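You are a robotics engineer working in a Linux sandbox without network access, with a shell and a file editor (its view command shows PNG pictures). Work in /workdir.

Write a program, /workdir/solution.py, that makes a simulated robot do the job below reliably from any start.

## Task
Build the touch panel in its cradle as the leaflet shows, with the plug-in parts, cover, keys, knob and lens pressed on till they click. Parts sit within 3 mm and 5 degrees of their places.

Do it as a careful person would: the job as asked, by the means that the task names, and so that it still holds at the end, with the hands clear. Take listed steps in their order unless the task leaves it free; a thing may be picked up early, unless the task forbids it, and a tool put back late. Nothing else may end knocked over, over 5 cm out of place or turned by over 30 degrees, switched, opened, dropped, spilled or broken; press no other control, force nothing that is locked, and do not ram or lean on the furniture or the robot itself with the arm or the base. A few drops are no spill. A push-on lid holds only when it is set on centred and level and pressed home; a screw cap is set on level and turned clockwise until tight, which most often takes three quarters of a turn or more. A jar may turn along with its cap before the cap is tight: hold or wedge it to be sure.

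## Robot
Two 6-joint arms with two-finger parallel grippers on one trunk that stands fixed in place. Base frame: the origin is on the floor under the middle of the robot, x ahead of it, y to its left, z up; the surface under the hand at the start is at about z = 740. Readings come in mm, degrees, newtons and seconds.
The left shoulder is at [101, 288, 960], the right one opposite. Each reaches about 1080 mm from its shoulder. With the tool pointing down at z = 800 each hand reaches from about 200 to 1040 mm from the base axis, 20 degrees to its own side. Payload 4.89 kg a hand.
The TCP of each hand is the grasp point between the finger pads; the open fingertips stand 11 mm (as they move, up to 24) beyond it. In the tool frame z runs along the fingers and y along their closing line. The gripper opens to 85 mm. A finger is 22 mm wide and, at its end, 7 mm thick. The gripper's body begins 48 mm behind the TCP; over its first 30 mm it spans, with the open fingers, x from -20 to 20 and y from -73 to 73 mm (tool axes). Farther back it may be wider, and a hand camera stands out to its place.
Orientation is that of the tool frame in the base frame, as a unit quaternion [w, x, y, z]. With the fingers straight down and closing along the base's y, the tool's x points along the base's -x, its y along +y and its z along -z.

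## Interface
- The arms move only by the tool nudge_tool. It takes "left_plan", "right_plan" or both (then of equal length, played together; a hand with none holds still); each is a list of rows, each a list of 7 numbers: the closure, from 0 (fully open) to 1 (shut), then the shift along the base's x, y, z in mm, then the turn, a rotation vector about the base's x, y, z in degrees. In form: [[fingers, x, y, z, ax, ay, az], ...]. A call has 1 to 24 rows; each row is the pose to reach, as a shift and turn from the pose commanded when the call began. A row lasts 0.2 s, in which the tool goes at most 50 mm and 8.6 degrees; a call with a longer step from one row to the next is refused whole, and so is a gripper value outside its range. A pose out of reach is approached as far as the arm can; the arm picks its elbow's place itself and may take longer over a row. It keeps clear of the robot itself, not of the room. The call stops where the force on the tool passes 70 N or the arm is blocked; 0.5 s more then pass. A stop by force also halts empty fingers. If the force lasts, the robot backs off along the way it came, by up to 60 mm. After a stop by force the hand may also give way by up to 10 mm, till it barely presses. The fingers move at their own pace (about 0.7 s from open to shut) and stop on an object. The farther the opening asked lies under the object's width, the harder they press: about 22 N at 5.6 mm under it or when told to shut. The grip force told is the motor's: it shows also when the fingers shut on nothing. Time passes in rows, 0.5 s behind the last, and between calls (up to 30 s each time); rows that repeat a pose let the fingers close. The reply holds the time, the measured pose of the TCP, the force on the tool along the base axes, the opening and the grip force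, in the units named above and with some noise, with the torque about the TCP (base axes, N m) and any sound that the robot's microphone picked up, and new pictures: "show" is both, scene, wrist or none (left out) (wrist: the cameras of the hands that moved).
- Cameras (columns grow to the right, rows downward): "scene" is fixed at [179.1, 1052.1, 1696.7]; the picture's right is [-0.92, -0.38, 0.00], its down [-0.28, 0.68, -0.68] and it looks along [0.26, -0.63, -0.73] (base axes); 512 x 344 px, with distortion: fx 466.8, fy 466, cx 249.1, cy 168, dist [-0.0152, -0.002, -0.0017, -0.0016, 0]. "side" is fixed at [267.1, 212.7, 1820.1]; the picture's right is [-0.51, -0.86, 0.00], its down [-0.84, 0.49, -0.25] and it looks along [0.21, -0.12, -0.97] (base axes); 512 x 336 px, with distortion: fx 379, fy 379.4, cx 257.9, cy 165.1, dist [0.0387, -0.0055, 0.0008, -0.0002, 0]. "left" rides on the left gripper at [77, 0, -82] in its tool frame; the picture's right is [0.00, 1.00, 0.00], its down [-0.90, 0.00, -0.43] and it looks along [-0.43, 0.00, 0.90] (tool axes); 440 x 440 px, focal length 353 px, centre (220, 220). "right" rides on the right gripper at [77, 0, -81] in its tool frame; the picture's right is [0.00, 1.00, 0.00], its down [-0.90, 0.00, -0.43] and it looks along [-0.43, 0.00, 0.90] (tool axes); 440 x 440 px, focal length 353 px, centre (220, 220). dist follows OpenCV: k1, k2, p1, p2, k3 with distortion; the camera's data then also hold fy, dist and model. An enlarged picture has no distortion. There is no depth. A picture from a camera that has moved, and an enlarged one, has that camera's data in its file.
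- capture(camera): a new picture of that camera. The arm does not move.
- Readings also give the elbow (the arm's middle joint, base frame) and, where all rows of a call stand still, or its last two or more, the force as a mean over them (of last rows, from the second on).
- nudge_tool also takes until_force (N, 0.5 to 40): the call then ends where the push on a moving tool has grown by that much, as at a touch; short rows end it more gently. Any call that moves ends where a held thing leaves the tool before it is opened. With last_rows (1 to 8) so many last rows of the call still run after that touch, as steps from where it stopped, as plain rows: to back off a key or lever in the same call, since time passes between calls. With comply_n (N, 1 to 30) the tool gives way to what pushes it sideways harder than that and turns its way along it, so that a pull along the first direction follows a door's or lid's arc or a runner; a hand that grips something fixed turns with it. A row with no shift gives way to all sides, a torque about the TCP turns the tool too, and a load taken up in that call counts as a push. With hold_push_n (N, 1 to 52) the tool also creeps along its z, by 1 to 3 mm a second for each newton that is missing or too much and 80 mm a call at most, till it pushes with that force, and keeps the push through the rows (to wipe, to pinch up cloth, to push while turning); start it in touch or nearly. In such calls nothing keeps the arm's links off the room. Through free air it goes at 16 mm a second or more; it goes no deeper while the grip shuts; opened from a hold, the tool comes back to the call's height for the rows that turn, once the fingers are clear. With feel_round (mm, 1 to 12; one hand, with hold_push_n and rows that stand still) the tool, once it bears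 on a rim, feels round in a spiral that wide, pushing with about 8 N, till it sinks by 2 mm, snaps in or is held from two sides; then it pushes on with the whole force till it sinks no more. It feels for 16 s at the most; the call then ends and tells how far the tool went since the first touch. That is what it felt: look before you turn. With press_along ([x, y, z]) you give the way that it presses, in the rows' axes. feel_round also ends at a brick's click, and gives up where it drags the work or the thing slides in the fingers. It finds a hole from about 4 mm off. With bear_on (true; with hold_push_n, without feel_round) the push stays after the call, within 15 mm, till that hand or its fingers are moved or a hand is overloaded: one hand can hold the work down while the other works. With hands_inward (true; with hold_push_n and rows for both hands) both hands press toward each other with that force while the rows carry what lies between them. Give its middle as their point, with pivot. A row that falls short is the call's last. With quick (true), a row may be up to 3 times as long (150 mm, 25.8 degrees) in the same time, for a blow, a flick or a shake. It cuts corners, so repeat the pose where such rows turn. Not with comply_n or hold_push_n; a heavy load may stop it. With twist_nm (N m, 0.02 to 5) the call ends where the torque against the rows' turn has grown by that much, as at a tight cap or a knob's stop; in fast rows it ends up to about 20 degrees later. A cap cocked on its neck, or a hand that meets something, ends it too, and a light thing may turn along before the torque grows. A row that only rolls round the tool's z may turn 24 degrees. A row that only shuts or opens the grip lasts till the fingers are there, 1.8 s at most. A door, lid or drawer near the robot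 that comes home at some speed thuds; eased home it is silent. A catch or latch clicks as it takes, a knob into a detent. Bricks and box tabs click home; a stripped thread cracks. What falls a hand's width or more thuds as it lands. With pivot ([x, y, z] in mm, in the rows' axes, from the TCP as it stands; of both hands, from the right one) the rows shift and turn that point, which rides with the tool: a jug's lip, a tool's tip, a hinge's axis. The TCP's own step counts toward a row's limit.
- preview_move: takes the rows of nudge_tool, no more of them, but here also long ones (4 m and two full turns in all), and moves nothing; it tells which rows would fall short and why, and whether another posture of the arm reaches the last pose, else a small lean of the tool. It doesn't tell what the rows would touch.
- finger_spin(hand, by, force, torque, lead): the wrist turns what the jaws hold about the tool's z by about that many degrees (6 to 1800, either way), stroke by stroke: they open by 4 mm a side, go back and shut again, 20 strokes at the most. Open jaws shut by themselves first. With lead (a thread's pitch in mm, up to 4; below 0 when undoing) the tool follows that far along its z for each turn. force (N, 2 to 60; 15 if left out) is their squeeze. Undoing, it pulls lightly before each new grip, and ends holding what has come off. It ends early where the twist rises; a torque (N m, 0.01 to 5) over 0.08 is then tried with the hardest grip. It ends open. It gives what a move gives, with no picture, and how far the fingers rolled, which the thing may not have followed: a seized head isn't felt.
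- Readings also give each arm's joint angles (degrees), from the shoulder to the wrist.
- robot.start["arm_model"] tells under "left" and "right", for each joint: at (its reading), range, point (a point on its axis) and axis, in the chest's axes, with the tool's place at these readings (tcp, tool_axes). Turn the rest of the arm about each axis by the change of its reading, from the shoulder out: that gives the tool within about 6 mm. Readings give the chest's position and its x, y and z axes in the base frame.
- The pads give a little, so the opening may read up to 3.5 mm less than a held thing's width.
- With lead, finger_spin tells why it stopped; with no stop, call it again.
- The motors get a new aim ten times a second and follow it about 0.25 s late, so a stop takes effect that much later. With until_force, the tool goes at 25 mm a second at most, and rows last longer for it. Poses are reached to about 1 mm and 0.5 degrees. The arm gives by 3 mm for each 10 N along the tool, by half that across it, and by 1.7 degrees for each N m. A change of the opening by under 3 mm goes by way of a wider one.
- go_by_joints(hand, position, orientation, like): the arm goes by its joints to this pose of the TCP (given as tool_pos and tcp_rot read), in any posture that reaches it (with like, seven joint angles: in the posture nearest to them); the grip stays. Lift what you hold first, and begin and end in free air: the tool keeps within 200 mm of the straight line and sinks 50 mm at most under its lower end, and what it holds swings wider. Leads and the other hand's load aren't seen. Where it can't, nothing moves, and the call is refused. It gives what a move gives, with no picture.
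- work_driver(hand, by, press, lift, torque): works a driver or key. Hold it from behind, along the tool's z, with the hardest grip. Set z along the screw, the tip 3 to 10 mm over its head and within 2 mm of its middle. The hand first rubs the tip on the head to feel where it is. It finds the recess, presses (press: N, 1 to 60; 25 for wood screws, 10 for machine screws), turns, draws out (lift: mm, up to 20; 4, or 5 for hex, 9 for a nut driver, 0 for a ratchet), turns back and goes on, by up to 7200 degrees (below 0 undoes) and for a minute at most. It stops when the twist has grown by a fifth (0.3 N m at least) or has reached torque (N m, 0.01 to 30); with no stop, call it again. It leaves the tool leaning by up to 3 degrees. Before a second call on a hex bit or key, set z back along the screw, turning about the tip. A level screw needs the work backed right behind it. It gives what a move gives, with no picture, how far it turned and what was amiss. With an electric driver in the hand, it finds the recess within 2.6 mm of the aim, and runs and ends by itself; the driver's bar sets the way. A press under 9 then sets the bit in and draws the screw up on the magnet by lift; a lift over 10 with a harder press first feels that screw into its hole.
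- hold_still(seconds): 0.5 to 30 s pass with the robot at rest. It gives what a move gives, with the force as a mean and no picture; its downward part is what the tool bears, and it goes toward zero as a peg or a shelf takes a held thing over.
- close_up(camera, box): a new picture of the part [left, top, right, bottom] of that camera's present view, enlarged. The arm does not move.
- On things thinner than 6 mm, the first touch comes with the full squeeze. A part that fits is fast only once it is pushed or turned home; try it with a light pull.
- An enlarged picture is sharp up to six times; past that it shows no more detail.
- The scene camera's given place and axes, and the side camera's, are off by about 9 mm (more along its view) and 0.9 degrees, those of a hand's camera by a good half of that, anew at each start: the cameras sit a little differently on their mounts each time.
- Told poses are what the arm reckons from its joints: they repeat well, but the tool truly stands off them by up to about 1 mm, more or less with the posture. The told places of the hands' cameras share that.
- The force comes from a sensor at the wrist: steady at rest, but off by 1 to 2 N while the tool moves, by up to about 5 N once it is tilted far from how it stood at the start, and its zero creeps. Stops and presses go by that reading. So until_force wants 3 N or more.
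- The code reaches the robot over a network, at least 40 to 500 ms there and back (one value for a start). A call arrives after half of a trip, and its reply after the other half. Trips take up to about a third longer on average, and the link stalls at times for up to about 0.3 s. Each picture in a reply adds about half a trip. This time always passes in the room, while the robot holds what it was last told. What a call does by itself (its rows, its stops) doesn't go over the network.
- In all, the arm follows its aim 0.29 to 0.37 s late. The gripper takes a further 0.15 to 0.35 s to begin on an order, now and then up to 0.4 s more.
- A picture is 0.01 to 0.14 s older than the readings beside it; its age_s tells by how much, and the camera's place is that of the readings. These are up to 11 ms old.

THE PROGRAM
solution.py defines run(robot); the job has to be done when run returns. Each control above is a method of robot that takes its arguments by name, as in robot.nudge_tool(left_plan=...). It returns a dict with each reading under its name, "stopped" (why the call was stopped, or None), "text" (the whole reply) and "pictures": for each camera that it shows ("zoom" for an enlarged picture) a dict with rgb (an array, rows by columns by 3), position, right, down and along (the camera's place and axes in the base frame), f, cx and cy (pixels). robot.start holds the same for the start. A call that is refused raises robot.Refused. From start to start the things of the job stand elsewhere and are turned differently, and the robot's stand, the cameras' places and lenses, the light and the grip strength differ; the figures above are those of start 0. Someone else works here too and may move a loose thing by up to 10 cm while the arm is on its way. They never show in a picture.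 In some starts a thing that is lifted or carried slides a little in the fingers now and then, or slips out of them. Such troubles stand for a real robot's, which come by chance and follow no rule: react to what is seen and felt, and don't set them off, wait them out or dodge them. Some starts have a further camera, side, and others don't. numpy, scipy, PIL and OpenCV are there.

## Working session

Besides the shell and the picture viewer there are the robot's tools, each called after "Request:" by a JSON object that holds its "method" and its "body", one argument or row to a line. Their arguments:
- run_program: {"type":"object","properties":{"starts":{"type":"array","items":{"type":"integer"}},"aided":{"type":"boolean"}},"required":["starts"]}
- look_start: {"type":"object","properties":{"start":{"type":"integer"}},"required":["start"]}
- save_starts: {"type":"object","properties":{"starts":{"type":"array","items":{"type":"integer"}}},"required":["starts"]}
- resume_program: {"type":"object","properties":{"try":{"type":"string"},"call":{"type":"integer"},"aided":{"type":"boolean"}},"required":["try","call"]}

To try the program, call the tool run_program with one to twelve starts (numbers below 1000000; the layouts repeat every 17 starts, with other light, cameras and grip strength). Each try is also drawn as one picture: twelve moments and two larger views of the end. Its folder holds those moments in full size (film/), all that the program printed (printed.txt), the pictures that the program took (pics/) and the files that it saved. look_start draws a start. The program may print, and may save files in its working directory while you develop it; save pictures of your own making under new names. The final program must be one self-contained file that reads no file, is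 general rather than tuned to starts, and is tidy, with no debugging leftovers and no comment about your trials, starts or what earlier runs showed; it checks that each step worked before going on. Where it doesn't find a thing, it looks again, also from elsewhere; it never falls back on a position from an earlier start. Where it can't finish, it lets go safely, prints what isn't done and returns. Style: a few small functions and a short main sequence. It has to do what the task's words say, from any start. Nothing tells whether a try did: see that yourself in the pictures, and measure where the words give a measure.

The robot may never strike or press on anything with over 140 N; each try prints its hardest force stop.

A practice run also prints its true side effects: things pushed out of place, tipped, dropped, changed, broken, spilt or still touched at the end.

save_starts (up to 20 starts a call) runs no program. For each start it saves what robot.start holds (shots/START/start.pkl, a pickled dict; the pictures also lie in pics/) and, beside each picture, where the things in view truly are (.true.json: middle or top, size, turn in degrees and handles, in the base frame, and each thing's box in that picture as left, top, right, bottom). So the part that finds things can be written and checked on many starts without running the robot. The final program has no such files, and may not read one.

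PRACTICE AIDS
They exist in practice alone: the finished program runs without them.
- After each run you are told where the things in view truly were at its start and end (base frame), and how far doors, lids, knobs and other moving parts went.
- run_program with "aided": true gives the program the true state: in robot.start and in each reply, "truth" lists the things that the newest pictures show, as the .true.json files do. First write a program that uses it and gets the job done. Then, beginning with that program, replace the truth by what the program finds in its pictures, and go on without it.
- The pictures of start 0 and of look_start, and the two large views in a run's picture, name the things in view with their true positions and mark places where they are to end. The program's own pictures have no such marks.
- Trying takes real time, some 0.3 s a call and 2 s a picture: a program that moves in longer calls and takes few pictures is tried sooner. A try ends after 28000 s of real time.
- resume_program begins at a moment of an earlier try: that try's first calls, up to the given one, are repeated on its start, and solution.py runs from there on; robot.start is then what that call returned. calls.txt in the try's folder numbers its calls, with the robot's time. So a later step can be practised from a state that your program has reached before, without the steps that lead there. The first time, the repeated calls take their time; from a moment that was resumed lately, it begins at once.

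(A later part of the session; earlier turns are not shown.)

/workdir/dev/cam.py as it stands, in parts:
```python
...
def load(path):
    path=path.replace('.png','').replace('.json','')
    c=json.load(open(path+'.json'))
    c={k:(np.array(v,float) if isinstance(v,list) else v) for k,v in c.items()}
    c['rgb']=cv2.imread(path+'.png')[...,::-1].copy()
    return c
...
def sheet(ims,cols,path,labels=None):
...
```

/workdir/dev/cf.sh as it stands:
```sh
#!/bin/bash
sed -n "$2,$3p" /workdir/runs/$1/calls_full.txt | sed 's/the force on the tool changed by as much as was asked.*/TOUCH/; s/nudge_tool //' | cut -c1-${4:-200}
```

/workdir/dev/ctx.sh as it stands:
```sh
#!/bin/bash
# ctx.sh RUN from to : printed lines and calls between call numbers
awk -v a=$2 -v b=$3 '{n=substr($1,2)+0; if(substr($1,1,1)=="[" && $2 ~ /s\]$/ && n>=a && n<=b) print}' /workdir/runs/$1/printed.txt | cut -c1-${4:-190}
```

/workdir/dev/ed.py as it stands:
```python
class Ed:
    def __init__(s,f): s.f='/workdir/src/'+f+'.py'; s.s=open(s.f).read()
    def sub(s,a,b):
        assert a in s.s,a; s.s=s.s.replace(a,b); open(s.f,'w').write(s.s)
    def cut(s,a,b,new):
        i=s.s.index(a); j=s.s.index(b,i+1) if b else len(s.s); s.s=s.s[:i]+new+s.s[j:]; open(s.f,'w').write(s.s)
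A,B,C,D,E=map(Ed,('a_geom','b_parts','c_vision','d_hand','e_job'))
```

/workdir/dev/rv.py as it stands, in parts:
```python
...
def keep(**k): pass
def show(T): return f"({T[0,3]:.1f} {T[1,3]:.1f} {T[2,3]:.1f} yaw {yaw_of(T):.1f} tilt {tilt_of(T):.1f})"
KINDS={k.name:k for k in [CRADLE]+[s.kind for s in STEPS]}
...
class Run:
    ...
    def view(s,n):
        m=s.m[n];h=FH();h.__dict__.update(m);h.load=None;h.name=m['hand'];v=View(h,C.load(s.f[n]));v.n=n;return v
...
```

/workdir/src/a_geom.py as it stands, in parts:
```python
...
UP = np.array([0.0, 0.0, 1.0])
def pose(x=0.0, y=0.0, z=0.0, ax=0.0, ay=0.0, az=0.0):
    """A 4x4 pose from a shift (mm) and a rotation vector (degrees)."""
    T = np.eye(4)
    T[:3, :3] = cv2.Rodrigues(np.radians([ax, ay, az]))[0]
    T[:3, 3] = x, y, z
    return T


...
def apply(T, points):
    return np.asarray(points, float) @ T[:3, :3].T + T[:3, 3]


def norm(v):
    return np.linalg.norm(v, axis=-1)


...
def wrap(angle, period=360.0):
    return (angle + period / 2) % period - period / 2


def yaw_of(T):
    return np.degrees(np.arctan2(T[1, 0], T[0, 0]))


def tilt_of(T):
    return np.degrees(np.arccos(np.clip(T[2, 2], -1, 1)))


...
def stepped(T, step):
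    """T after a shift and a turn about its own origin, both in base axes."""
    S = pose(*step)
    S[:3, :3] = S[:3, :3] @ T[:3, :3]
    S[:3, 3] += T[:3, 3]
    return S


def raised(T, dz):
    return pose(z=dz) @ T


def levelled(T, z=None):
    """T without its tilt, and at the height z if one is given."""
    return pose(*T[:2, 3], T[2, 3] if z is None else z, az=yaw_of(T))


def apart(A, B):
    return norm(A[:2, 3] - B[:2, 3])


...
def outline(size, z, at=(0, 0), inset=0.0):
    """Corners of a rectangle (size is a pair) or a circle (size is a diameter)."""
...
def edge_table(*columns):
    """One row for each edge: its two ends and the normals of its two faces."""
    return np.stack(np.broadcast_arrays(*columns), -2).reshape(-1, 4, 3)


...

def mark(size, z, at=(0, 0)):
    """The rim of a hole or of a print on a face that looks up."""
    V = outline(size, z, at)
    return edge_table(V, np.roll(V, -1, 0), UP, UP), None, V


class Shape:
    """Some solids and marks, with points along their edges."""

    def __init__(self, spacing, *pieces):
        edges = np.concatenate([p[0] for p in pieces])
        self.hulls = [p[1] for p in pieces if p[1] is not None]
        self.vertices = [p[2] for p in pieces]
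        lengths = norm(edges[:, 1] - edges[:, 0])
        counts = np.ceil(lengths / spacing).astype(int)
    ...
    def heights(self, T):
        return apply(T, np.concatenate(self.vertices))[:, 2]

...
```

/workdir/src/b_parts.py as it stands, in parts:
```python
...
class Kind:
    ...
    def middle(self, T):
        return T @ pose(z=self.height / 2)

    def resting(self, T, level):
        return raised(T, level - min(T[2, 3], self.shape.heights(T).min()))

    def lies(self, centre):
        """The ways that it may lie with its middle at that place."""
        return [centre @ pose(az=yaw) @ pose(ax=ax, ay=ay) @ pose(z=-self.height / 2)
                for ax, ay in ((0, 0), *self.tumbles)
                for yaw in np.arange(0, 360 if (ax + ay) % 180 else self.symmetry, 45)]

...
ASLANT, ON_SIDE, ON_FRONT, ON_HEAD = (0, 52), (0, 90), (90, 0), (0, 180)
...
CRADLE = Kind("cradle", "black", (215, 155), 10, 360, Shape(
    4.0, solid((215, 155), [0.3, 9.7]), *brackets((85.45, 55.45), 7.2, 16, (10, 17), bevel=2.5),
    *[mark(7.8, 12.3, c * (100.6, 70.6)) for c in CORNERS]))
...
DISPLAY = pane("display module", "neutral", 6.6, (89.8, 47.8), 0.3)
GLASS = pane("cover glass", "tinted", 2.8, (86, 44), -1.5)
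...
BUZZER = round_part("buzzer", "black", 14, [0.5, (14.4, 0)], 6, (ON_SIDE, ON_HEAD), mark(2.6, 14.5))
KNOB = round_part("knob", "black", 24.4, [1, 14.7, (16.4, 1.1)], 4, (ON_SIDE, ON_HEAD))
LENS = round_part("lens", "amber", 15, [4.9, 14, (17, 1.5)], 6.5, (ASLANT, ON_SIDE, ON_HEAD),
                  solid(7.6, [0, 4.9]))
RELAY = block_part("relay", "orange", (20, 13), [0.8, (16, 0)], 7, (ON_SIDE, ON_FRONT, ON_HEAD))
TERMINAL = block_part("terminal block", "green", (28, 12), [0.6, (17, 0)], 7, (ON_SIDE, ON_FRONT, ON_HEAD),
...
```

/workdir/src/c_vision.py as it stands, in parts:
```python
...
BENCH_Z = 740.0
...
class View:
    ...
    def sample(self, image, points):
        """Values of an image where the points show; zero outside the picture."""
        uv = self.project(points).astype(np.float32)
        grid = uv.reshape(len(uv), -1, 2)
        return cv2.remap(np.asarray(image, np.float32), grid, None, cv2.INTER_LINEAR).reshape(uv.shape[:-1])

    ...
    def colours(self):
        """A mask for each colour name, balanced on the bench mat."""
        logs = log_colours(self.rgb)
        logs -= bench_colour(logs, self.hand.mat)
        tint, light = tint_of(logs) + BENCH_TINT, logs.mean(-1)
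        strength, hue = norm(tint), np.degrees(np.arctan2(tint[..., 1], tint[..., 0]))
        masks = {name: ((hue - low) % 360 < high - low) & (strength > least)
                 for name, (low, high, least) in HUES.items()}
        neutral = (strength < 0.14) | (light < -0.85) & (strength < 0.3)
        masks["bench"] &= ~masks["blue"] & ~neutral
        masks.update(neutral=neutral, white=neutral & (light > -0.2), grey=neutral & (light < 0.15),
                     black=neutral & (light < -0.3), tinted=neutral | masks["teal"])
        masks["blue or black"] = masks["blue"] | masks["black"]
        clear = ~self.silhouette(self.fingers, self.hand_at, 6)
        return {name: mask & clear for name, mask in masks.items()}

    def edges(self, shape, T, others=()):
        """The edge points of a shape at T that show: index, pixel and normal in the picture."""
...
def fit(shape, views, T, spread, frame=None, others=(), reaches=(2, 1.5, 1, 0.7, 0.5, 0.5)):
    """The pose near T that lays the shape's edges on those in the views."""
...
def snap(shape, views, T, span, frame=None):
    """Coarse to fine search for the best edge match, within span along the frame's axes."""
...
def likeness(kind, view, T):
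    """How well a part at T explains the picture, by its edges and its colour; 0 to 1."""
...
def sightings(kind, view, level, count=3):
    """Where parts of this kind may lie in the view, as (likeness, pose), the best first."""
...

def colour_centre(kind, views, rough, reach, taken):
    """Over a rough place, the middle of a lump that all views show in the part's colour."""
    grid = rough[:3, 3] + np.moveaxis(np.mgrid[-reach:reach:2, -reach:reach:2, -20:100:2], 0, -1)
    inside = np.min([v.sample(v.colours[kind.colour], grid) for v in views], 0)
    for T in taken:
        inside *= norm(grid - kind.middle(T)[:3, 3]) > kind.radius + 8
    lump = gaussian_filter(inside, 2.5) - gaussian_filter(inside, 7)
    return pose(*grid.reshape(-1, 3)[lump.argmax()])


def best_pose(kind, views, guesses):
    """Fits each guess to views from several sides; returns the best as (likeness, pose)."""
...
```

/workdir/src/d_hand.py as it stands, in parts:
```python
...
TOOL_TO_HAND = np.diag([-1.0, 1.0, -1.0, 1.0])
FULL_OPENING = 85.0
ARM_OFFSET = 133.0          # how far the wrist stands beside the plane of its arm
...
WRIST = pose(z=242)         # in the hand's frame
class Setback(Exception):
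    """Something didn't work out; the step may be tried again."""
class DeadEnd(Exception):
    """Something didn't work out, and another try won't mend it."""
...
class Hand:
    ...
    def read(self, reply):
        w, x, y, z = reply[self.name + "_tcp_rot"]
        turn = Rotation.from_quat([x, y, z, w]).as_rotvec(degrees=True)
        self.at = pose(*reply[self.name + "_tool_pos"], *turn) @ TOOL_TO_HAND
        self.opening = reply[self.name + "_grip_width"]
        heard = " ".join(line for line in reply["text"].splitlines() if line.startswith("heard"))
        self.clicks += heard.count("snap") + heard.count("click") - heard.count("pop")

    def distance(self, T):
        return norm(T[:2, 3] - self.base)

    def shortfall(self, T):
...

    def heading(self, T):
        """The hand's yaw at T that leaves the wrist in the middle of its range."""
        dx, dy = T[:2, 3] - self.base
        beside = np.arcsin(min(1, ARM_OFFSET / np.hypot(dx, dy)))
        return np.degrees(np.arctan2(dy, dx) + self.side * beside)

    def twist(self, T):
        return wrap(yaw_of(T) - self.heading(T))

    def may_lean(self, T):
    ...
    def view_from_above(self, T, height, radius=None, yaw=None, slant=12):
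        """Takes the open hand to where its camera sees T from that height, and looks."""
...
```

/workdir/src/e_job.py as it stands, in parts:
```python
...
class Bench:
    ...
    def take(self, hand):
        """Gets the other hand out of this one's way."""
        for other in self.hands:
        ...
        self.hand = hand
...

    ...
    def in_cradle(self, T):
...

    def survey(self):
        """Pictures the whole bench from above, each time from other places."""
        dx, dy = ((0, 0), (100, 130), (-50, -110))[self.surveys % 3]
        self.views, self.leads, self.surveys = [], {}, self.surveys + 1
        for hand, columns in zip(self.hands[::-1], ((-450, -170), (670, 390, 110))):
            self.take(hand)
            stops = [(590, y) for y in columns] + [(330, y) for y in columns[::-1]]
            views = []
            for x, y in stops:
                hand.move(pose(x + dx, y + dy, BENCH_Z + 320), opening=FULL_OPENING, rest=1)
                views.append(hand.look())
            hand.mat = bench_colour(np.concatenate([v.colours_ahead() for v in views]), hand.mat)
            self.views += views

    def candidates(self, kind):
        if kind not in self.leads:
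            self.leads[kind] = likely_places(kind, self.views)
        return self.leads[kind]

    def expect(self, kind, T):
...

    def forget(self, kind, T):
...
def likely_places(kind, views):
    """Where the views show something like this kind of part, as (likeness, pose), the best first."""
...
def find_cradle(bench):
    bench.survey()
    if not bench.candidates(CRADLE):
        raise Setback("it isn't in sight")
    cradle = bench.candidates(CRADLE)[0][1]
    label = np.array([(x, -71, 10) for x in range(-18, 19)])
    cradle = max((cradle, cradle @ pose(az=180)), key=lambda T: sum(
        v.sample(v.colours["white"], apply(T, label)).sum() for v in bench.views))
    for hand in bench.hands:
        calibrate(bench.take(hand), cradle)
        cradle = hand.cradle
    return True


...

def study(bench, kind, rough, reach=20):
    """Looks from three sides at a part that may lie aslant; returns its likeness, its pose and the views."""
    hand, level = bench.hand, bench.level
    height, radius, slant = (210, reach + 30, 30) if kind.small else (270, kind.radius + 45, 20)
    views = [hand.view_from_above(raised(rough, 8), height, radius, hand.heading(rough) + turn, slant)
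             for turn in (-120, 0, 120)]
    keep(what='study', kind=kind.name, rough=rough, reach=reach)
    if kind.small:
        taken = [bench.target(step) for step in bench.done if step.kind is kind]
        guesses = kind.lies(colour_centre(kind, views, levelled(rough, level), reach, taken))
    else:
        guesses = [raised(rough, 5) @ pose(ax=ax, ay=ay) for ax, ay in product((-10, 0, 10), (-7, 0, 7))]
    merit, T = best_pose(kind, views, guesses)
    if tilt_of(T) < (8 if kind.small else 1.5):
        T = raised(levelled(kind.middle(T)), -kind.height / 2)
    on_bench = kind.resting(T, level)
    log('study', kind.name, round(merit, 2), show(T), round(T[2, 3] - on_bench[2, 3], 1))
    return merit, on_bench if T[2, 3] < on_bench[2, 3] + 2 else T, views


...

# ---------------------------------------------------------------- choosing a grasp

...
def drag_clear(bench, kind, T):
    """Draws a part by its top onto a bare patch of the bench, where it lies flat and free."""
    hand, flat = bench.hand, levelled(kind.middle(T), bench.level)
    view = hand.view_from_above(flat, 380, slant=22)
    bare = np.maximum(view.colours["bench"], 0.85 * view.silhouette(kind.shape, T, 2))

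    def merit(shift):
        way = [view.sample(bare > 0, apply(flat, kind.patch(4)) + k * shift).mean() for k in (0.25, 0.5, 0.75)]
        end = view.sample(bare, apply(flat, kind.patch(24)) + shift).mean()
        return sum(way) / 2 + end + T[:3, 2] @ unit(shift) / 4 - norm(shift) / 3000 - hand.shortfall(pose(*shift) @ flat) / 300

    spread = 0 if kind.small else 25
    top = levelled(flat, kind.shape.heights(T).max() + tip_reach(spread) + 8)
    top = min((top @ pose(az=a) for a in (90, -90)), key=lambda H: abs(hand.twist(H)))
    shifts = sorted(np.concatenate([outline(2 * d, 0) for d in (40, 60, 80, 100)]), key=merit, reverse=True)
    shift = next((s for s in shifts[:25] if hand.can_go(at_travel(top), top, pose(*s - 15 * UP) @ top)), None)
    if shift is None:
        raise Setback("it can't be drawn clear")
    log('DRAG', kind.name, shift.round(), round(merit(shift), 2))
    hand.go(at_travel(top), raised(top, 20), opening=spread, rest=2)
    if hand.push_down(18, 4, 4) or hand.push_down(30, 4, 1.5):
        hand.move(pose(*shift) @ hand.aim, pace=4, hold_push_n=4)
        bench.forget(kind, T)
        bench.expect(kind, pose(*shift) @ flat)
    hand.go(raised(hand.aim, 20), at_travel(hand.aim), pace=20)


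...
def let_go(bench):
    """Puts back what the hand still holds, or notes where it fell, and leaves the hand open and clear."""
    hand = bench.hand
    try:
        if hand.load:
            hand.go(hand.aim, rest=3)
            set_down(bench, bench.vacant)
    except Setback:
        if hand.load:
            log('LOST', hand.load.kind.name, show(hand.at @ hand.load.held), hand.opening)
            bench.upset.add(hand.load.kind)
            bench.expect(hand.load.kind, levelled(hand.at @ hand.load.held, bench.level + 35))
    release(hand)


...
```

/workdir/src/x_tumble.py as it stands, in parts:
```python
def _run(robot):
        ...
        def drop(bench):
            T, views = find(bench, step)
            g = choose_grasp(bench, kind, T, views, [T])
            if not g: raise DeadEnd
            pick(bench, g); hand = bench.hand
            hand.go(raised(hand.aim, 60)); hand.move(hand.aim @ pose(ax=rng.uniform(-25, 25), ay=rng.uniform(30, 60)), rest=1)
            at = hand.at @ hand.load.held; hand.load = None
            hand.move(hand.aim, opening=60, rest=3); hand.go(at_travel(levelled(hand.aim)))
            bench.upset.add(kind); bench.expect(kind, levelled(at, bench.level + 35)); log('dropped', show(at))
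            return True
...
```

View /workdir/view/s.png

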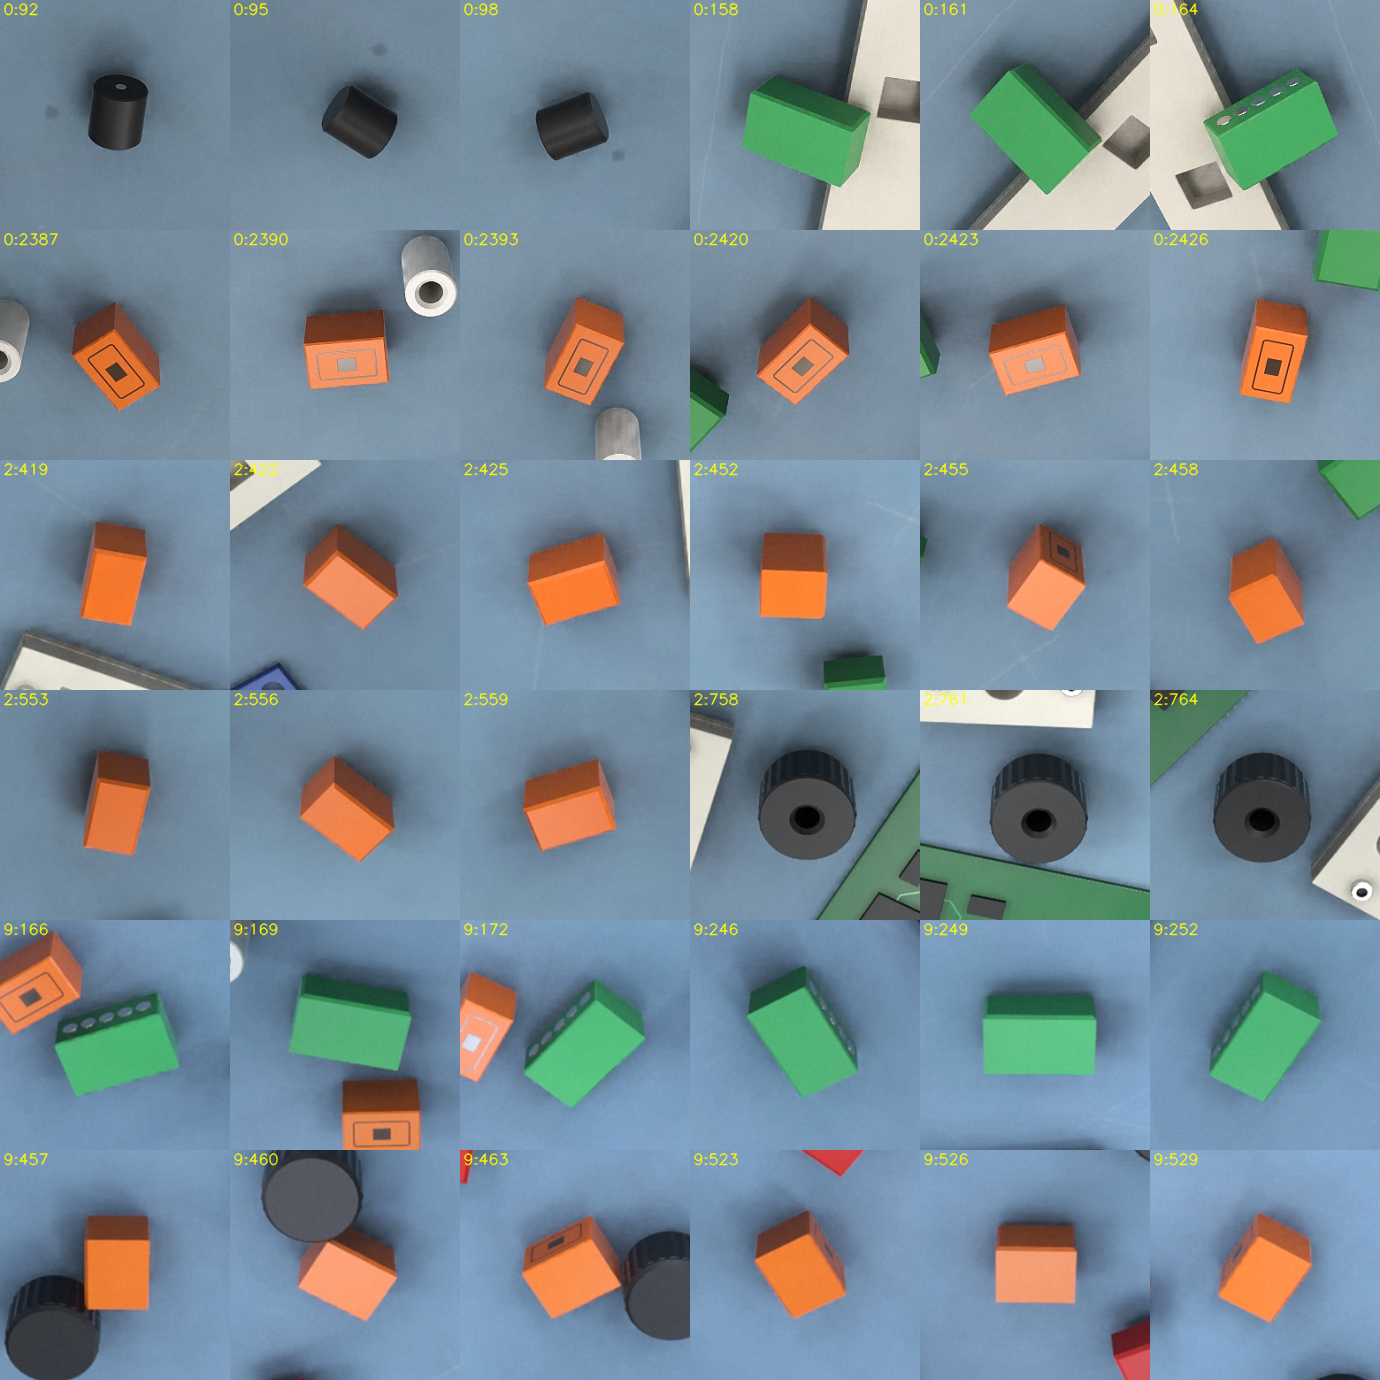

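```bash
cd /workdir && f(){ dev/ctx.sh $1 $2 $3 140 | grep -v ">>\|held\|leads\|hover\|ref \|poses"; }; f 017_start9 172 300 | head -22; echo; f 017_start9 772 980 | grep -v inspect| head -24; echo;  f 017_start9 1140 1200 | head -9; python3 dev/rv.py 3 400 017_start2 130-134 017_start9 1155-1163
```

```text
[172 269s] study terminal block 0.96 (421.7 315.9 746.0 yaw 83.6 tilt 91.4) -0.6
[176 283s] grasp left 4.12 (449.0 312.7 762.7 yaw -5.6 tilt 56.4) (475.0 235.9 767.2 yaw -0.0 tilt 35.0) 28 0
[180 293s] touch [ 0.3  0.5 -7.  -0.4 -0.4 -0.2]
[181 294s] SETBACK something is in the way of the fingers
[187 302s] inspect terminal block [(0.39, [431.0, 315.1])]
[196 317s] study terminal block 0.95 (421.9 316.0 745.9 yaw 83.5 tilt 90.5) -0.4
[200 330s] grasp left 6.85 (449.0 312.9 762.8 yaw -5.9 tilt 55.5) (475.2 236.1 767.3 yaw -0.0 tilt 35.0) 28 0
[207 344s] touch [-0.3  0.2 -7.3 -0.2 -0.3 -0.2]
[208 345s] SETBACK something is in the way of the fingers
[214 352s] inspect terminal block [(0.39, [430.7, 315.0])]
[223 367s] study terminal block 0.92 (421.7 316.0 745.9 yaw 83.6 tilt 90.8) -0.5
[227 380s] grasp left 9.96 (448.9 312.8 762.8 yaw -5.7 tilt 55.8) (475.0 236.0 767.2 yaw -0.0 tilt 35.0) 28 0
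[234 387s] DRAG terminal block [ 64. -77.   0.] 2.65
[243 408s] inspect terminal block [(0.31, [491.0, 243.4])]
[252 423s] study terminal block 0.97 (482.4 244.3 745.6 yaw 83.7 tilt 89.9) -0.5
[256 437s] grasp left 5.67 (509.5 241.3 762.7 yaw -6.3 tilt 54.9) (464.1 179.9 767.3 yaw 60.0 tilt 35.0) 28 0
[263 444s] DRAG terminal block [  7. -39.   0.] 2.54
[271 461s] inspect terminal block [(0.42, [498.9, 208.0])]
[280 476s] study terminal block 0.98 (489.9 209.0 745.7 yaw 83.7 tilt 89.4) -0.5
[284 491s] grasp left 5.83 (516.8 206.1 762.9 yaw -6.6 tilt 54.4) (441.6 293.3 767.4 yaw -60.0 tilt 35.0) 28 0
[291 497s] DRAG terminal block [ 7. 39.  0.] 2.47
[299 514s] inspect terminal block [(0.4, [505.3, 244.0]), (0.18, [509.1, 312.7]), (0.16, [548.6, 310.9])]

[772 1387s] study yellow key cap 0.89 (453.0 -250.2 747.9 yaw -50.4 tilt 90.0) -0.2
[812 1403s] SETBACK no grasp of it is in reach
[828 1437s] study yellow key cap 0.92 (453.3 -249.5 748.5 yaw 133.5 tilt 89.9) 0.6
[891 1456s] SETBACK no grasp of it is in reach
[910 1497s] study yellow key cap 0.89 (453.0 -250.2 747.5 yaw -90.7 tilt 89.7) -0.6
[914 1508s] grasp left 6.16 (432.0 -262.5 766.8 yaw 31.1 tilt 34.7) (489.0 -210.9 764.5 yaw 30.0 tilt 55.0) 16 0
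[950 1527s] touch [-0.4  0.1  0.9  0.2 -0.2 -0.4]
[952 1530s] gripped 16.0 16 [-0.51  0.44 -0.43  0.22 -0.35 -0.42]
[977 1566s] study yellow key cap 0.84 (473.6 -220.5 739.8 yaw 30.0 tilt 0.0) -0.3
[977 1566s] ===== lens

[1140 1868s] study lens 0.94 (514.9 540.4 739.8 yaw 14.3 tilt 0.0) -0.3
[1140 1868s] ===== knob
[1143 1884s] inspect knob [(0.85, [404.1, 110.6]), (0.13, [356.6, 110.6]), (0.08, [357.2, 74.6])]
[1145 1884s] grasp left 4.97 (404.1 110.6 768.1 yaw 120.0 tilt 0.0) (404.1 110.6 768.1 yaw 0.0 tilt 0.0) 24.4 1
[1149 1893s] gripped 23.6 24.4 [-0.39  0.3  -0.    0.37  0.18 -0.51]
[1154 1901s] dropped (419.8 102.5 806.3 yaw 113.3 tilt 39.2)
[1157 1903s] inspect knob [(0.13, [355.9, 80.3]), (0.1, [356.0, 94.2])]
[1163 1910s] inspect knob [(0.13, [640.2, 458.7]), (0.13, [629.8, 400.2]), (0.09, [676.9, 459.0])]
[1166 1913s] inspect knob [(0.21, [713.5, 312.3]), (0.18, [714.7, 333.8])]
```

View /workdir/view/s.png

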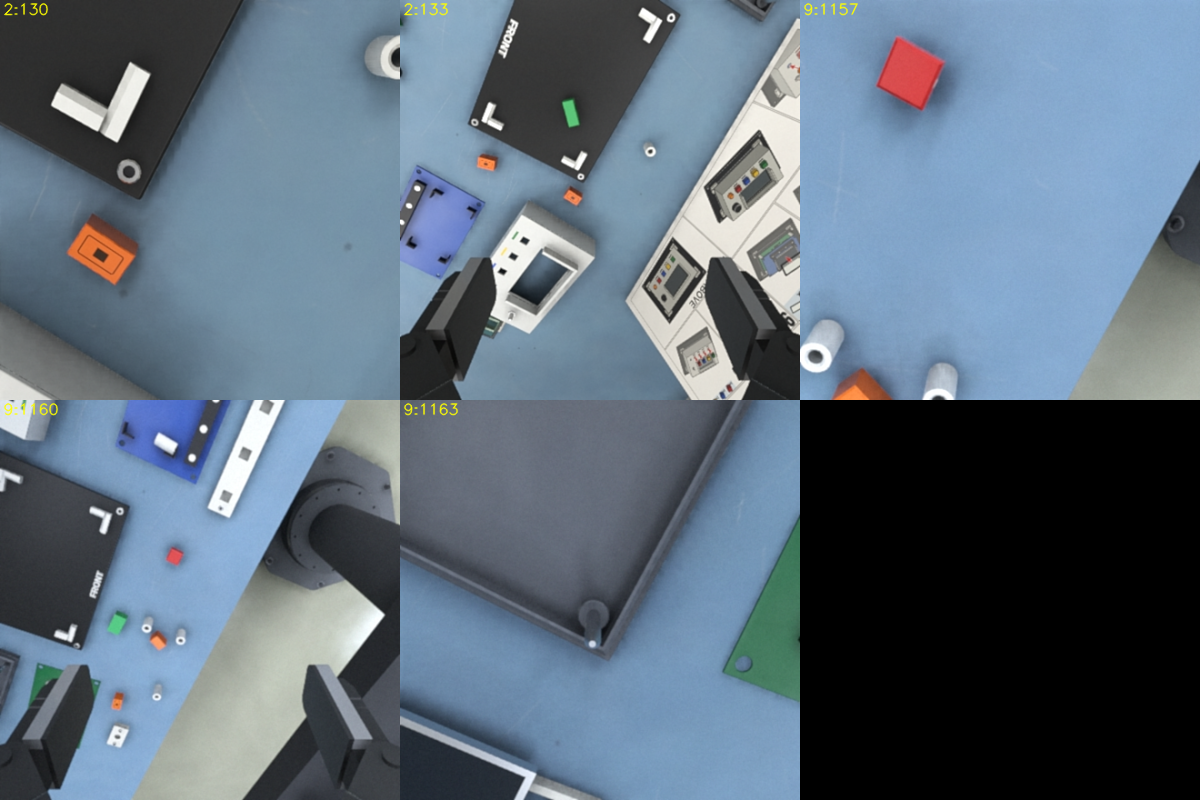

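```bash
cd /workdir && dev/cf.sh 017_start9 773 778 420 | cut -c1-420; dev/cf.sh 017_start9 806 812 300| cut -c1-200;  dev/cf.sh 017_start9 833 834 420; dev/cf.sh 017_start9 918 919 420; grep -h preview runs/017_start*/calls_full.txt | grep -o "short[^']*" | sed 's/[0-9.-]\+/N/g' | cut -c1-150 | sort | uniq -c | sort -rn | head -8
```

```text
773 1386.8 preview_move left 1 [0.0, -3.91, -25.86, 162.0, 0.0, 0.0, -0.0] {} -> ['every row is in reach']
774 1398.7 left 6 [0.0, -3.91, -25.86, 162.0, 0.0, 0.0, 0.0] {} -> [426.7, -322.6, 1038.2] [0.5, 0.3, -0.3] 85.1 0.0 []
775 1398.7 capture  0  {'camera': 'left'} -> ['taken']
776 1398.7 preview_move left 6 [0.0, 32.69, 40.99, -273.59, -42.81, 36.17, -36.48] {} -> ['left hand would fall short: row 2 (row 2: the arm would meet the other arm; short by 9.0 mm and 0.0 degrees; another posture of the arm reaches the last pose)']
777 1398.7 preview_move left 6 [0.0, 32.69, -9.01, -273.59, -42.81, 36.17, -36.48] {} -> ['left hand would fall short: row 2 (row 2: the arm would meet the other arm; short by 9.0 mm and 0.0 degrees; another posture of the arm reaches the last pose)']
778 1398.7 preview_move left 6 [0.0, 132.69, 80.99, -273.59, -42.81, 36.17, -36.48] {} -> ['left hand would fall short: row 2 (row 2: the arm would meet the other arm; short by 9.0 mm and 0.0 degrees; another posture of the arm reaches the last pose)']
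806 1402.6 preview_move left 8 [0.0, -0.3, 121.69, -269.86, 15.28, -21.73, -68.42] {} -> ['left hand would fall short: row 3, 4, 5, 6 (row 3: joint 6 at its end (1 is at the shoulder); short by 23.0 m
807 1402.6 preview_move left 9 [0.0, -33.82, 127.2, -269.86, -19.42, 16.55, -38.89] {} -> ['left hand would fall short: row 3, 4, 5, 6 (row 3: joint 6 at its end (1 is at the shoulder); short by 26.0 
808 1402.6 preview_move left 8 [0.0, -3.51, 121.69, -270.31, 21.33, -30.43, -67.31] {} -> ['left hand would fall short: row 3, 4, 5, 6 (row 3: joint 6 at its end (1 is at the shoulder); short by 22.0 
809 1402.6 preview_move left 8 [0.0, 8.55, 118.38, -268.84, -0.38, 6.26, -129.45] {} -> ['left hand would fall short: row 3, 4, 5, 6 (row 3: joint 6 at its end (1 is at the shoulder); short by 25.0 mm
810 1402.6 preview_move left 7 [0.0, -33.39, 195.22, -269.48, -3.56, -20.85, -158.34] {} -> ['left hand would fall short: row 3, 4, 5, 6 (row 3: joint 6 at its end (1 is at the shoulder); short by 24.
811 1402.6 preview_move left 7 [0.0, -47.12, 115.26, -269.48, -9.67, -20.17, 169.07] {} -> ['left hand would fall short: row 3, 4, 5, 6, 7 (row 3: joint 6 at its end (1 is at the shoulder); short by 2
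812 1402.6 preview_move left 7 [0.0, -43.46, 121.62, -268.84, 3.0, 6.8, 170.28] {} -> ['left hand would fall short: row 3, 4, 5, 6, 7 (row 3: joint 6 at its end (1 is at the shoulder); short by 25.0 m
833 1447.5 preview_move right 7 [0.0, 12.35, -27.9, -273.59, -59.85, 13.37, -86.72] {} -> ["right hand would fall short: row 3, 4 (row 3: the arm would meet the robot's body; short by 93.0 mm and 0.0 degrees; another posture of the arm reaches the last pose)"]
834 1447.5 preview_move right 7 [0.0, -27.65, -57.9, -273.59, -59.85, 13.37, -86.72] {} -> ["right hand would fall short: row 3, 4 (row 3: the arm would meet the robot's body; short by 93.0 mm and 0.0 degrees; another posture of the arm reaches the last pose)"]
918 1511.8 preview_move left 8 [0.0, -29.74, 185.31, -269.37, -1.03, 18.27, -127.96] {} -> ['left hand would fall short: row 3, 4, 5, 6 (row 3: joint 6 at its end (1 is at the shoulder); short by 26.0 mm and 86.0 degrees; another posture of the arm reaches the last pose)']
919 1511.8 preview_move left 8 [0.0, -31.61, 188.44, -268.75, 0.1, 5.88, -128.77] {} -> ['left hand would fall short: row 3, 4, 5, 6 (row 3: joint 6 at its end (1 is at the shoulder); short by 26.0 mm and 85.0 degrees; another posture of the arm reaches the last pose)']
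    143 short: row N, N (row N: joint N at its end (N is at the shoulder); short by N mm and N degrees; another posture of the arm reaches the last pose)
    137 short: row N (row N: joint N at its end (N is at the shoulder); short by N mm and N degrees; another posture of the arm reaches the last pose)
     83 short: row N, N, N, N (row N: joint N at its end (N is at the shoulder); short by N mm and N degrees; another posture of the arm reaches the last pose
     45 short: row N, N, N, N, N, N (row N: joint N at its end (N is at the shoulder); short by N mm and N degrees; another posture of the arm reaches the las
     27 short by N mm and N degrees; another posture of the arm reaches the last pose)"]
     19 short: row N, N (row N: the arm would meet the robot
     15 short: row N, N, N (row N: joint N at its end (N is at the shoulder); short by N mm and N degrees; another posture of the arm reaches the last pose)
     10 short: row N, N, N, N, N (row N: joint N at its end (N is at the shoulder); short by N mm and N degrees; another posture of the arm reaches the last p
```

```bash
cd /workdir && grep -h preview runs/017_start*/calls_full.txt | grep -o "joint [0-9] at" | sort | uniq -c; python3 - <<'E'
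exec(open('/workdir/dev/rv.py').read().split("if __name__")[0])
print(pickle.load(open('shots/0/start.pkl','rb'))['arm_model']['left']['range'])
ims=[]
def top(run,n,kind,z,flip=0):
    r=Run(run);vs=[r.view(k) for k in [m for m in r.ns if m<=n][-3:]]
    k=[k for k in r.keep if k['n']==n][0]
    m,T=best_pose(kind,vs,kind.lies(colour_centre(kind,vs,levelled(k['rough'],740),20,[])))
    if (tilt_of(T)>90)!=flip: T=kind.middle(T)@pose(ax=180)@pose(z=-kind.height/2-0.8)
    v=vs[0];T=fit(kind.shape,[v],T,(.5,.5,0,0,0,0),pose());print(m,show(T))
    g=np.mgrid[-15:15:.1,-15:15:.1];P=np.stack([g[1],g[0],0*g[0]+z],-1)
    im=np.dstack([v.sample(v.rgb[...,c],apply(T,P)) for c in range(3)]).astype(np.uint8)
    if kind.colour=='black': im=np.clip(im*2.5,0,255).astype(np.uint8)
    for x in range(0,300,20): im[148:152,x+10]=255; im[x+10,148:152]=255
    ims.append(im)
top('017_start0',2393,RELAY,16);top('017_start2',425,RELAY,0,1);top('017_start2',764,KNOB,0,1);top('017_start0',2756,KNOB,16.4)
C.sheet(ims,4,'view/s.png')
E
```

```text
    435 joint 6 at
[[-170.0, 170.0], [-95.0, 112.0], [0.0, 0.0], [2.0, 164.0], [-66.0, 273.0], [-170.0, 170.0], [-175.0, 175.0]]
1.0 (425.0 175.5 740.1 yaw -100.5 tilt 0.5)
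0.9795918367346937 (527.9 -107.7 755.5 yaw -168.8 tilt 179.8)
0.9712178131551418 (520.4 309.0 755.8 yaw -178.6 tilt 177.4)
0.8960681722474605 (332.8 400.2 738.8 yaw -3.3 tilt 0.9)
```

View /workdir/view/s.png

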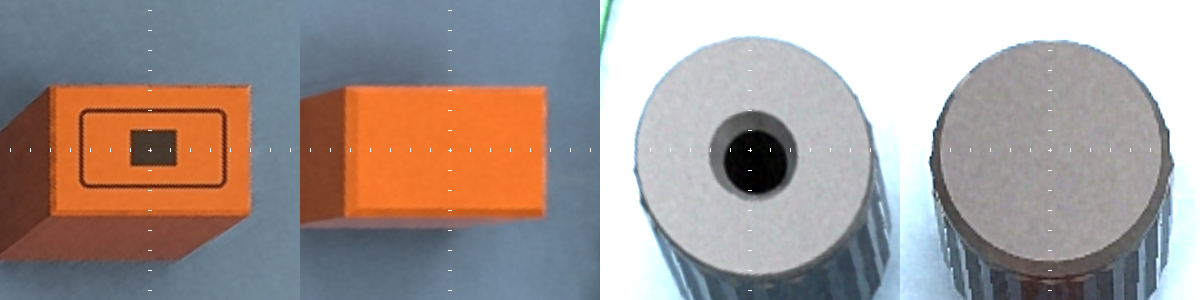

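```bash
cd /workdir && python3 - <<'P'
exec(open('dev/ed.py').read())
A.cut('def mark(','class Shape','''def mark(size, z, at=(0, 0), facing=UP):
    """The rim of a hole or of a print on a level face."""
    V = outline(size, z, at)
    return edge_table(V, np.roll(V, -1, 0), facing, facing), None, V


''')
B.sub('4, (ON_SIDE, ON_HEAD))','4, (ON_SIDE, ON_HEAD), mark(9, 0.5, facing=-UP))')
B.sub('[0.8, (16, 0)], 7, (ON_SIDE, ON_FRONT, ON_HEAD))','[0.8, (16, 0)], 7, (ON_SIDE, ON_FRONT, ON_HEAD),\n                   mark((14.6, 7.9), 16.3), mark((4.6, 3.6), 16.3))')
D.sub("        dx, dy = T[:2, 3] - self.base\n","        dx, dy = (T @ WRIST)[:2, 3] - self.base\n")
D.sub("        return wrap(yaw_of(T) - self.heading(T))\n",'''        """How far the wrist is turned from the middle of its range."""
        return np.degrees(np.arctan2(*(pose(az=-self.heading(T)) @ T)[1, :2]))
''')
C.sub('''        masks["blue or black"] = masks["blue"] | masks["black"]
''','''        masks.update({"blue or black": masks["blue"] | masks["black"], "any": True})
''')
C.cut('def colour_centre',None,'''def lumps(kind, views, place, reach, taken, count=1):
    """Over a place, the middles of lumps that views from several sides show in the part's colour."""
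    grid = place[:3, 3] + np.moveaxis(np.mgrid[-reach:reach:2.5, -reach:reach:2.5, -20:100:2.5], 0, -1)
    shown = np.mean([v.sample(v.colours[kind.colour], grid) for v in views], 0)
    denied = np.max([v.sample(v.colours["any"] ^ v.colours[kind.colour], grid) for v in views], 0)
    merit = gaussian_filter(shown * (1 - denied), 2) - 1.5 * gaussian_filter(shown * (1 - denied), 6)
    known = [kind.middle(T) for T in taken]
    for _ in range(count):
        for T in known:
            merit[norm(grid[..., :2] - T[:2, 3]) < kind.radius + 4] = -1
        known.append(pose(*grid.reshape(-1, 3)[merit.argmax()]))
    return known[len(taken):]


def weighed(kind, views, T):
    """Fits a guess to views from several sides; returns its score, its likeness and its pose."""
    span, reaches = ((4, 4, 5, 0, 0, 25), (2, 1.5, 1, 1)) if kind.small else ((8, 8, 10, 0, 0, 4), (3, 2, 2, 1.5, 1, 1))
    T = snap(kind.shape, views, T, span, pose(*kind.middle(T)[:3, 3]))
    T = fit(kind.shape, views, T, (4, 4, 4, 4, 4, 4 * kind.angular), kind.middle(T), reaches=reaches)
    singly = [(v, fit(kind.shape, [v], T, (0.5, 0.5, 0, 0, 0, 0), pose(), reaches=(1, 0.7, 0.5))) for v in views]
    merit = np.mean([likeness(kind, v, U) for v, U in singly]) * (kind.shape.heights(T).min() > BENCH_Z - 5)
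    return merit * np.sqrt(sum(len(v.edges(kind.shape, U)[0]) for v, U in singly)), merit, T


def best_pose(kind, views, guesses):
    """The likeness and pose of the best guess; a doubtful small part is also tried propped up."""
    tries = sorted((weighed(kind, views, T) for T in guesses), key=lambda s: -s[0])
    if kind.small and 0.35 < tries[0][1] < 0.8:
        propped = [stepped(kind.middle(T), (0, 0, 0, ax, ay, 0)) @ pose(z=-kind.height / 2)
                   for _, _, T in tries[:4] for ax, ay, _ in outline(44, 0)[::6]]
        tries = sorted(tries + [weighed(kind, views, T) for T in propped], key=lambda s: -s[0])
    log('poses', kind.name, [(round(a, 1), round(b, 2), round(tilt_of(T)), int(np.sign(T[:3, 2] @ tries[0][2][:3, 2]))) for a, b, T in tries[:6]])
    return tries[0][1:]
''')
E.cut('def study(','# ---------------------------------------------------------------- choosing','''def study(bench, kind, rough):
    """Looks from three sides at a part that may lie aslant; returns its likeness, its pose and the views."""
    if kind.small:
        rough = pose(*kind.middle(rough)[:3, 3])
        views = bench.hand.views_round(rough, 210, 50, 30)
        guesses = kind.lies(*lumps(kind, views, levelled(rough, bench.level), 25, bench.seated(kind)))
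    else:
        views = bench.hand.views_round(levelled(rough), 270, kind.radius + 45, 20)
        guesses = [raised(rough, 5) @ pose(ax=ax, ay=ay) for ax, ay in product((-10, 0, 10), (-7, 0, 7))]
    keep(what='study', kind=kind.name, rough=rough)
    merit, T = best_pose(kind, views, guesses)
    if tilt_of(T) < (8 if kind.small else 1.5):
        T = raised(levelled(kind.middle(T)), -kind.height / 2)
    on_bench = kind.resting(T, bench.level)
    log('study', kind.name, round(merit, 2), show(T), round(T[2, 3] - on_bench[2, 3], 1))
    return merit - 0.1 * kind.small, on_bench if T[2, 3] < on_bench[2, 3] + 2 else T, views


def inspect(bench, kind, rough):
    """Looks closely where a part should lie; returns its likeness, its pose and the views."""
    if bench.in_cradle(rough) or kind.small and kind in bench.upset:
        return study(bench, kind, rough)
    height, radius, slant = (220, 70, 12) if kind.small else (270, kind.radius + 45, 18)
    view = bench.hand.view_from_above(kind.middle(levelled(rough, bench.level)), height, radius, slant=slant)
    found = bench.loose(sightings(kind, view, bench.level))
    log('inspect', kind.name, [(round(m, 2), T[:2, 3].round(1).tolist()) for m, T in found])
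    merit, T = max(found, key=lambda s: s[0] - apart(s[1], rough) / 400, default=(0, None))
    if merit > 0.2 and (merit < 0.75 or kind in (DISPLAY, GLASS, *bench.upset)):
        merit, T, views = study(bench, kind, T)
        return merit, T, [view, *views]
    return merit, T, [view]


def search_round(bench, kind, place):
    """Leads to a part that was moved or fell near this place."""
    place = levelled(place, bench.level)
    views = bench.hand.views_round(place, 380, None, 25)
    leads = bench.loose(likely_places(kind, views))
    if kind.small and kind in bench.upset:
        leads += [(0.64, raised(T, -kind.height / 2)) for T in lumps(kind, views, place, 220, bench.seated(kind), 6)]
    log('search', [(round(m, 2), T[:3, 3].round().tolist()) for m, T in leads[-6:]])
    return leads


def find(bench, step):
    """A loose part for this step, seen from close by: its pose and the views of it."""
    kind, target = step.kind, bench.target(step)
    for least in (0.65, 0.58, 0.54):
        leads, tried = bench.candidates(kind), []
        while leads and len(tried) < 8:
            leads.sort(key=lambda s: 0.15 * all(h.shortfall(s[1]) + h.shortfall(target) for h in bench.hands) - s[0])
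            promise, rough = leads.pop(0)
            if any(apart(rough, U) < 12 for U in tried):
                continue
            tried.append(rough)
            bench.take(min(bench.hands, key=lambda h: (
                h.shortfall(rough) + 60 * (h is bench.unable), max(h.distance(rough), h.distance(target)))))
            merit, T, views = inspect(bench, kind, rough)
            if merit > least:
                bench.expect(kind, T)
                return T, views
            if promise > 0.65:
                leads += search_round(bench, kind, rough)
        bench.survey()
    raise DeadEnd("it isn't in sight")


''')
D.s+='''
    def views_round(self, T, height, radius, slant):
        return [self.view_from_above(T, height, radius, self.heading(T) + turn, slant) for turn in (-120, 0, 120)]
''';D.sub('FULL_OPENING = ','FULL_OPENING = ')
E.sub('''    def survey(self):''','''    def loose(self, leads):
        return [s for s in leads if not self.in_cradle(s[1])]

    def seated(self, kind):
        return [self.target(step) for step in self.done if step.kind is kind]

    def survey(self):''')
E.sub("self.leads[kind] = likely_places(kind, self.views)","self.leads[kind] = self.loose(likely_places(kind, self.views))")
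E.sub('''    if not bench.candidates(CRADLE):
        raise Setback("it isn't in sight")
    cradle = bench.candidates(CRADLE)[0][1]
''','''    merit, cradle = next(iter(likely_places(CRADLE, bench.views)), (0, None))
    if merit < 0.3:
        raise Setback("the cradle isn't in sight")
''')
E.sub("            bench.expect(hand.load.kind, levelled(hand.at @ hand.load.held, bench.level + 35))","            T = hand.load.kind.middle(hand.at @ hand.load.held)\n            bench.expect(hand.load.kind, levelled(T, bench.level + 30 * bench.in_cradle(T)))")
E.sub("        bench.forget(kind, T)\n        bench.expect(kind, pose(*shift) @ flat)","        bench.misses = []\n        bench.forget(kind, T)\n        bench.expect(kind, pose(*shift) @ flat)")
P
sed -i 's/bench.level + 35/bench.level/' src/x_tumble.py
cat > dev/tum.py <<'E'
exec(open('/workdir/dev/rv.py').read().split("if __name__")[0])
def log(*a): print('  ',*a[1:])
for a in sys.argv[1:]:
    if 'start' in a: r=Run(a);continue
    n=int(a);vs=[r.view(k) for k in [m for m in r.ns if m<=n][-3:]]
    k=[k for k in r.keep if k['n']==n][0];kind=KINDS[k['kind']];t=time.time();print(r.name[9:],n,end='')
    m,T=best_pose(kind,vs,kind.lies(*lumps(kind,vs,levelled(k['rough'],740),25,[])))
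E
(python3 dev/tum.py 017_start0 98 130 164 199 2393 2756 017_start2 113 425 458 559 764 820 >/tmp/a.txt &  python3 dev/tum.py 017_start9 101 143 172 463 496 529 565 1019 1108 >/tmp/b.txt; wait); cat /tmp/a.txt /tmp/b.txt | tr -d ',' | cut -c1-130
```

```text
0 98   buzzer [(18.5 0.9 91 1) (18.3 0.89 91 1) (17.3 0.83 89 -1) (17.3 0.83 89 -1) (10.1 0.47 2 -1) (9.5 0.47 178 1)]
0 130   buzzer [(20.2 0.95 1 1) (19.0 0.94 179 -1) (10.7 0.51 91 -1) (9.5 0.48 90 1) (9.5 0.48 90 -1) (9.4 0.48 90 -1)]
0 164   terminal block [(23.9 0.98 92 1) (21.8 0.89 88 1) (21.7 0.89 88 1) (20.1 0.78 88 -1) (18.7 0.77 84 1) (18.3 0.77 98 1)]
0 199   terminal block [(10.4 0.44 93 1) (10.3 0.44 93 1) (10.2 0.43 94 1) (9.9 0.41 88 1) (9.9 0.38 91 -1) (9.7 0.41 87 -1)]
0 2393   relay [(25.1 1.0 0 1) (25.1 1.0 0 1) (21.0 1.0 180 -1) (21.0 1.0 180 -1) (16.2 0.68 98 -1) (14.6 0.65 92 -1)]
0 2756   knob [(22.6 0.9 1 1) (19.8 0.77 179 -1) (11.8 0.47 92 -1) (11.6 0.46 91 -1) (9.9 0.43 90 1) (9.5 0.43 89 1)]
2 113   buzzer [(20.4 0.96 0 1) (19.8 0.98 180 -1) (9.4 0.45 90 1) (9.2 0.44 91 -1) (8.9 0.43 91 -1) (8.9 0.42 92 -1)]
2 425   relay [(20.6 0.98 180 1) (20.5 0.98 180 1) (17.1 0.68 0 -1) (17.1 0.68 0 -1) (14.1 0.59 92 1) (14.0 0.59 89 -1)]
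2 458   relay [(20.9 0.96 90 1) (20.8 0.96 90 1) (18.6 0.86 90 -1) (18.6 0.86 90 -1) (10.8 0.45 88 1) (10.7 0.53 179 1)]
2 559   relay [(20.8 0.99 180 1) (20.8 0.99 180 1) (17.4 0.69 0 -1) (17.4 0.69 0 -1) (13.8 0.61 92 1) (13.8 0.61 92 1)]
2 764   knob [(23.1 0.9 178 1) (19.8 0.8 1 -1) (10.0 0.43 89 1) (9.8 0.41 93 1) (9.2 0.38 93 1) (9.2 0.38 93 1)]
2 820   knob [(20.5 0.91 87 1) (17.8 0.77 92 -1) (11.1 0.43 179 -1) (10.9 0.44 2 1) (10.4 0.43 91 -1) (10.4 0.45 90 1)]
9 101   buzzer [(18.7 0.91 91 1) (18.6 0.91 91 1) (17.7 0.85 89 -1) (17.7 0.85 89 -1) (9.5 0.45 3 -1) (9.3 0.46 177 1)]
9 143   buzzer [(20.6 0.96 1 1) (19.4 0.96 179 -1) (9.7 0.46 90 -1) (9.7 0.46 91 -1) (9.1 0.44 89 1) (9.1 0.44 89 1)]
9 172   terminal block [(24.9 0.96 91 1) (24.7 0.95 91 1) (21.1 0.87 88 -1) (21.0 0.86 88 -1) (14.5 0.64 178 1) (13.4 0.59 177 1)]
9 463   relay [(20.0 0.92 92 1) (19.9 0.92 92 1) (19.1 0.85 88 -1) (19.1 0.85 88 -1) (11.2 0.53 177 1) (10.3 0.49 177 1)]
9 496   relay [(24.1 0.99 1 1) (24.1 0.99 1 1) (20.1 1.0 179 -1) (20.0 1.0 179 -1) (14.3 0.6 88 1) (14.1 0.63 92 -1)]
9 529   relay [(20.2 0.87 90 1) (20.1 0.87 90 1) (17.3 0.79 89 -1) (17.3 0.79 89 -1) (12.8 0.63 178 1) (12.7 0.63 177 1)]
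9 565   relay [(20.0 0.86 90 1) (19.6 0.84 90 1) (17.2 0.79 89 -1) (17.2 0.79 89 -1) (12.8 0.63 178 1) (12.8 0.63 177 1)]
9 1019   lens [(19.8 0.9 118 1) (19.7 0.89 118 1) (19.7 0.89 118 1) (19.6 0.85 115 1) (19.4 0.85 115 1) (15.6 0.68 111 1)]
9 1108   lens [(21.1 0.92 89 1) (21.0 0.92 89 1) (13.6 0.62 55 1) (13.3 0.61 56 1) (12.2 0.56 50 1) (12.0 0.56 2 1)]
```

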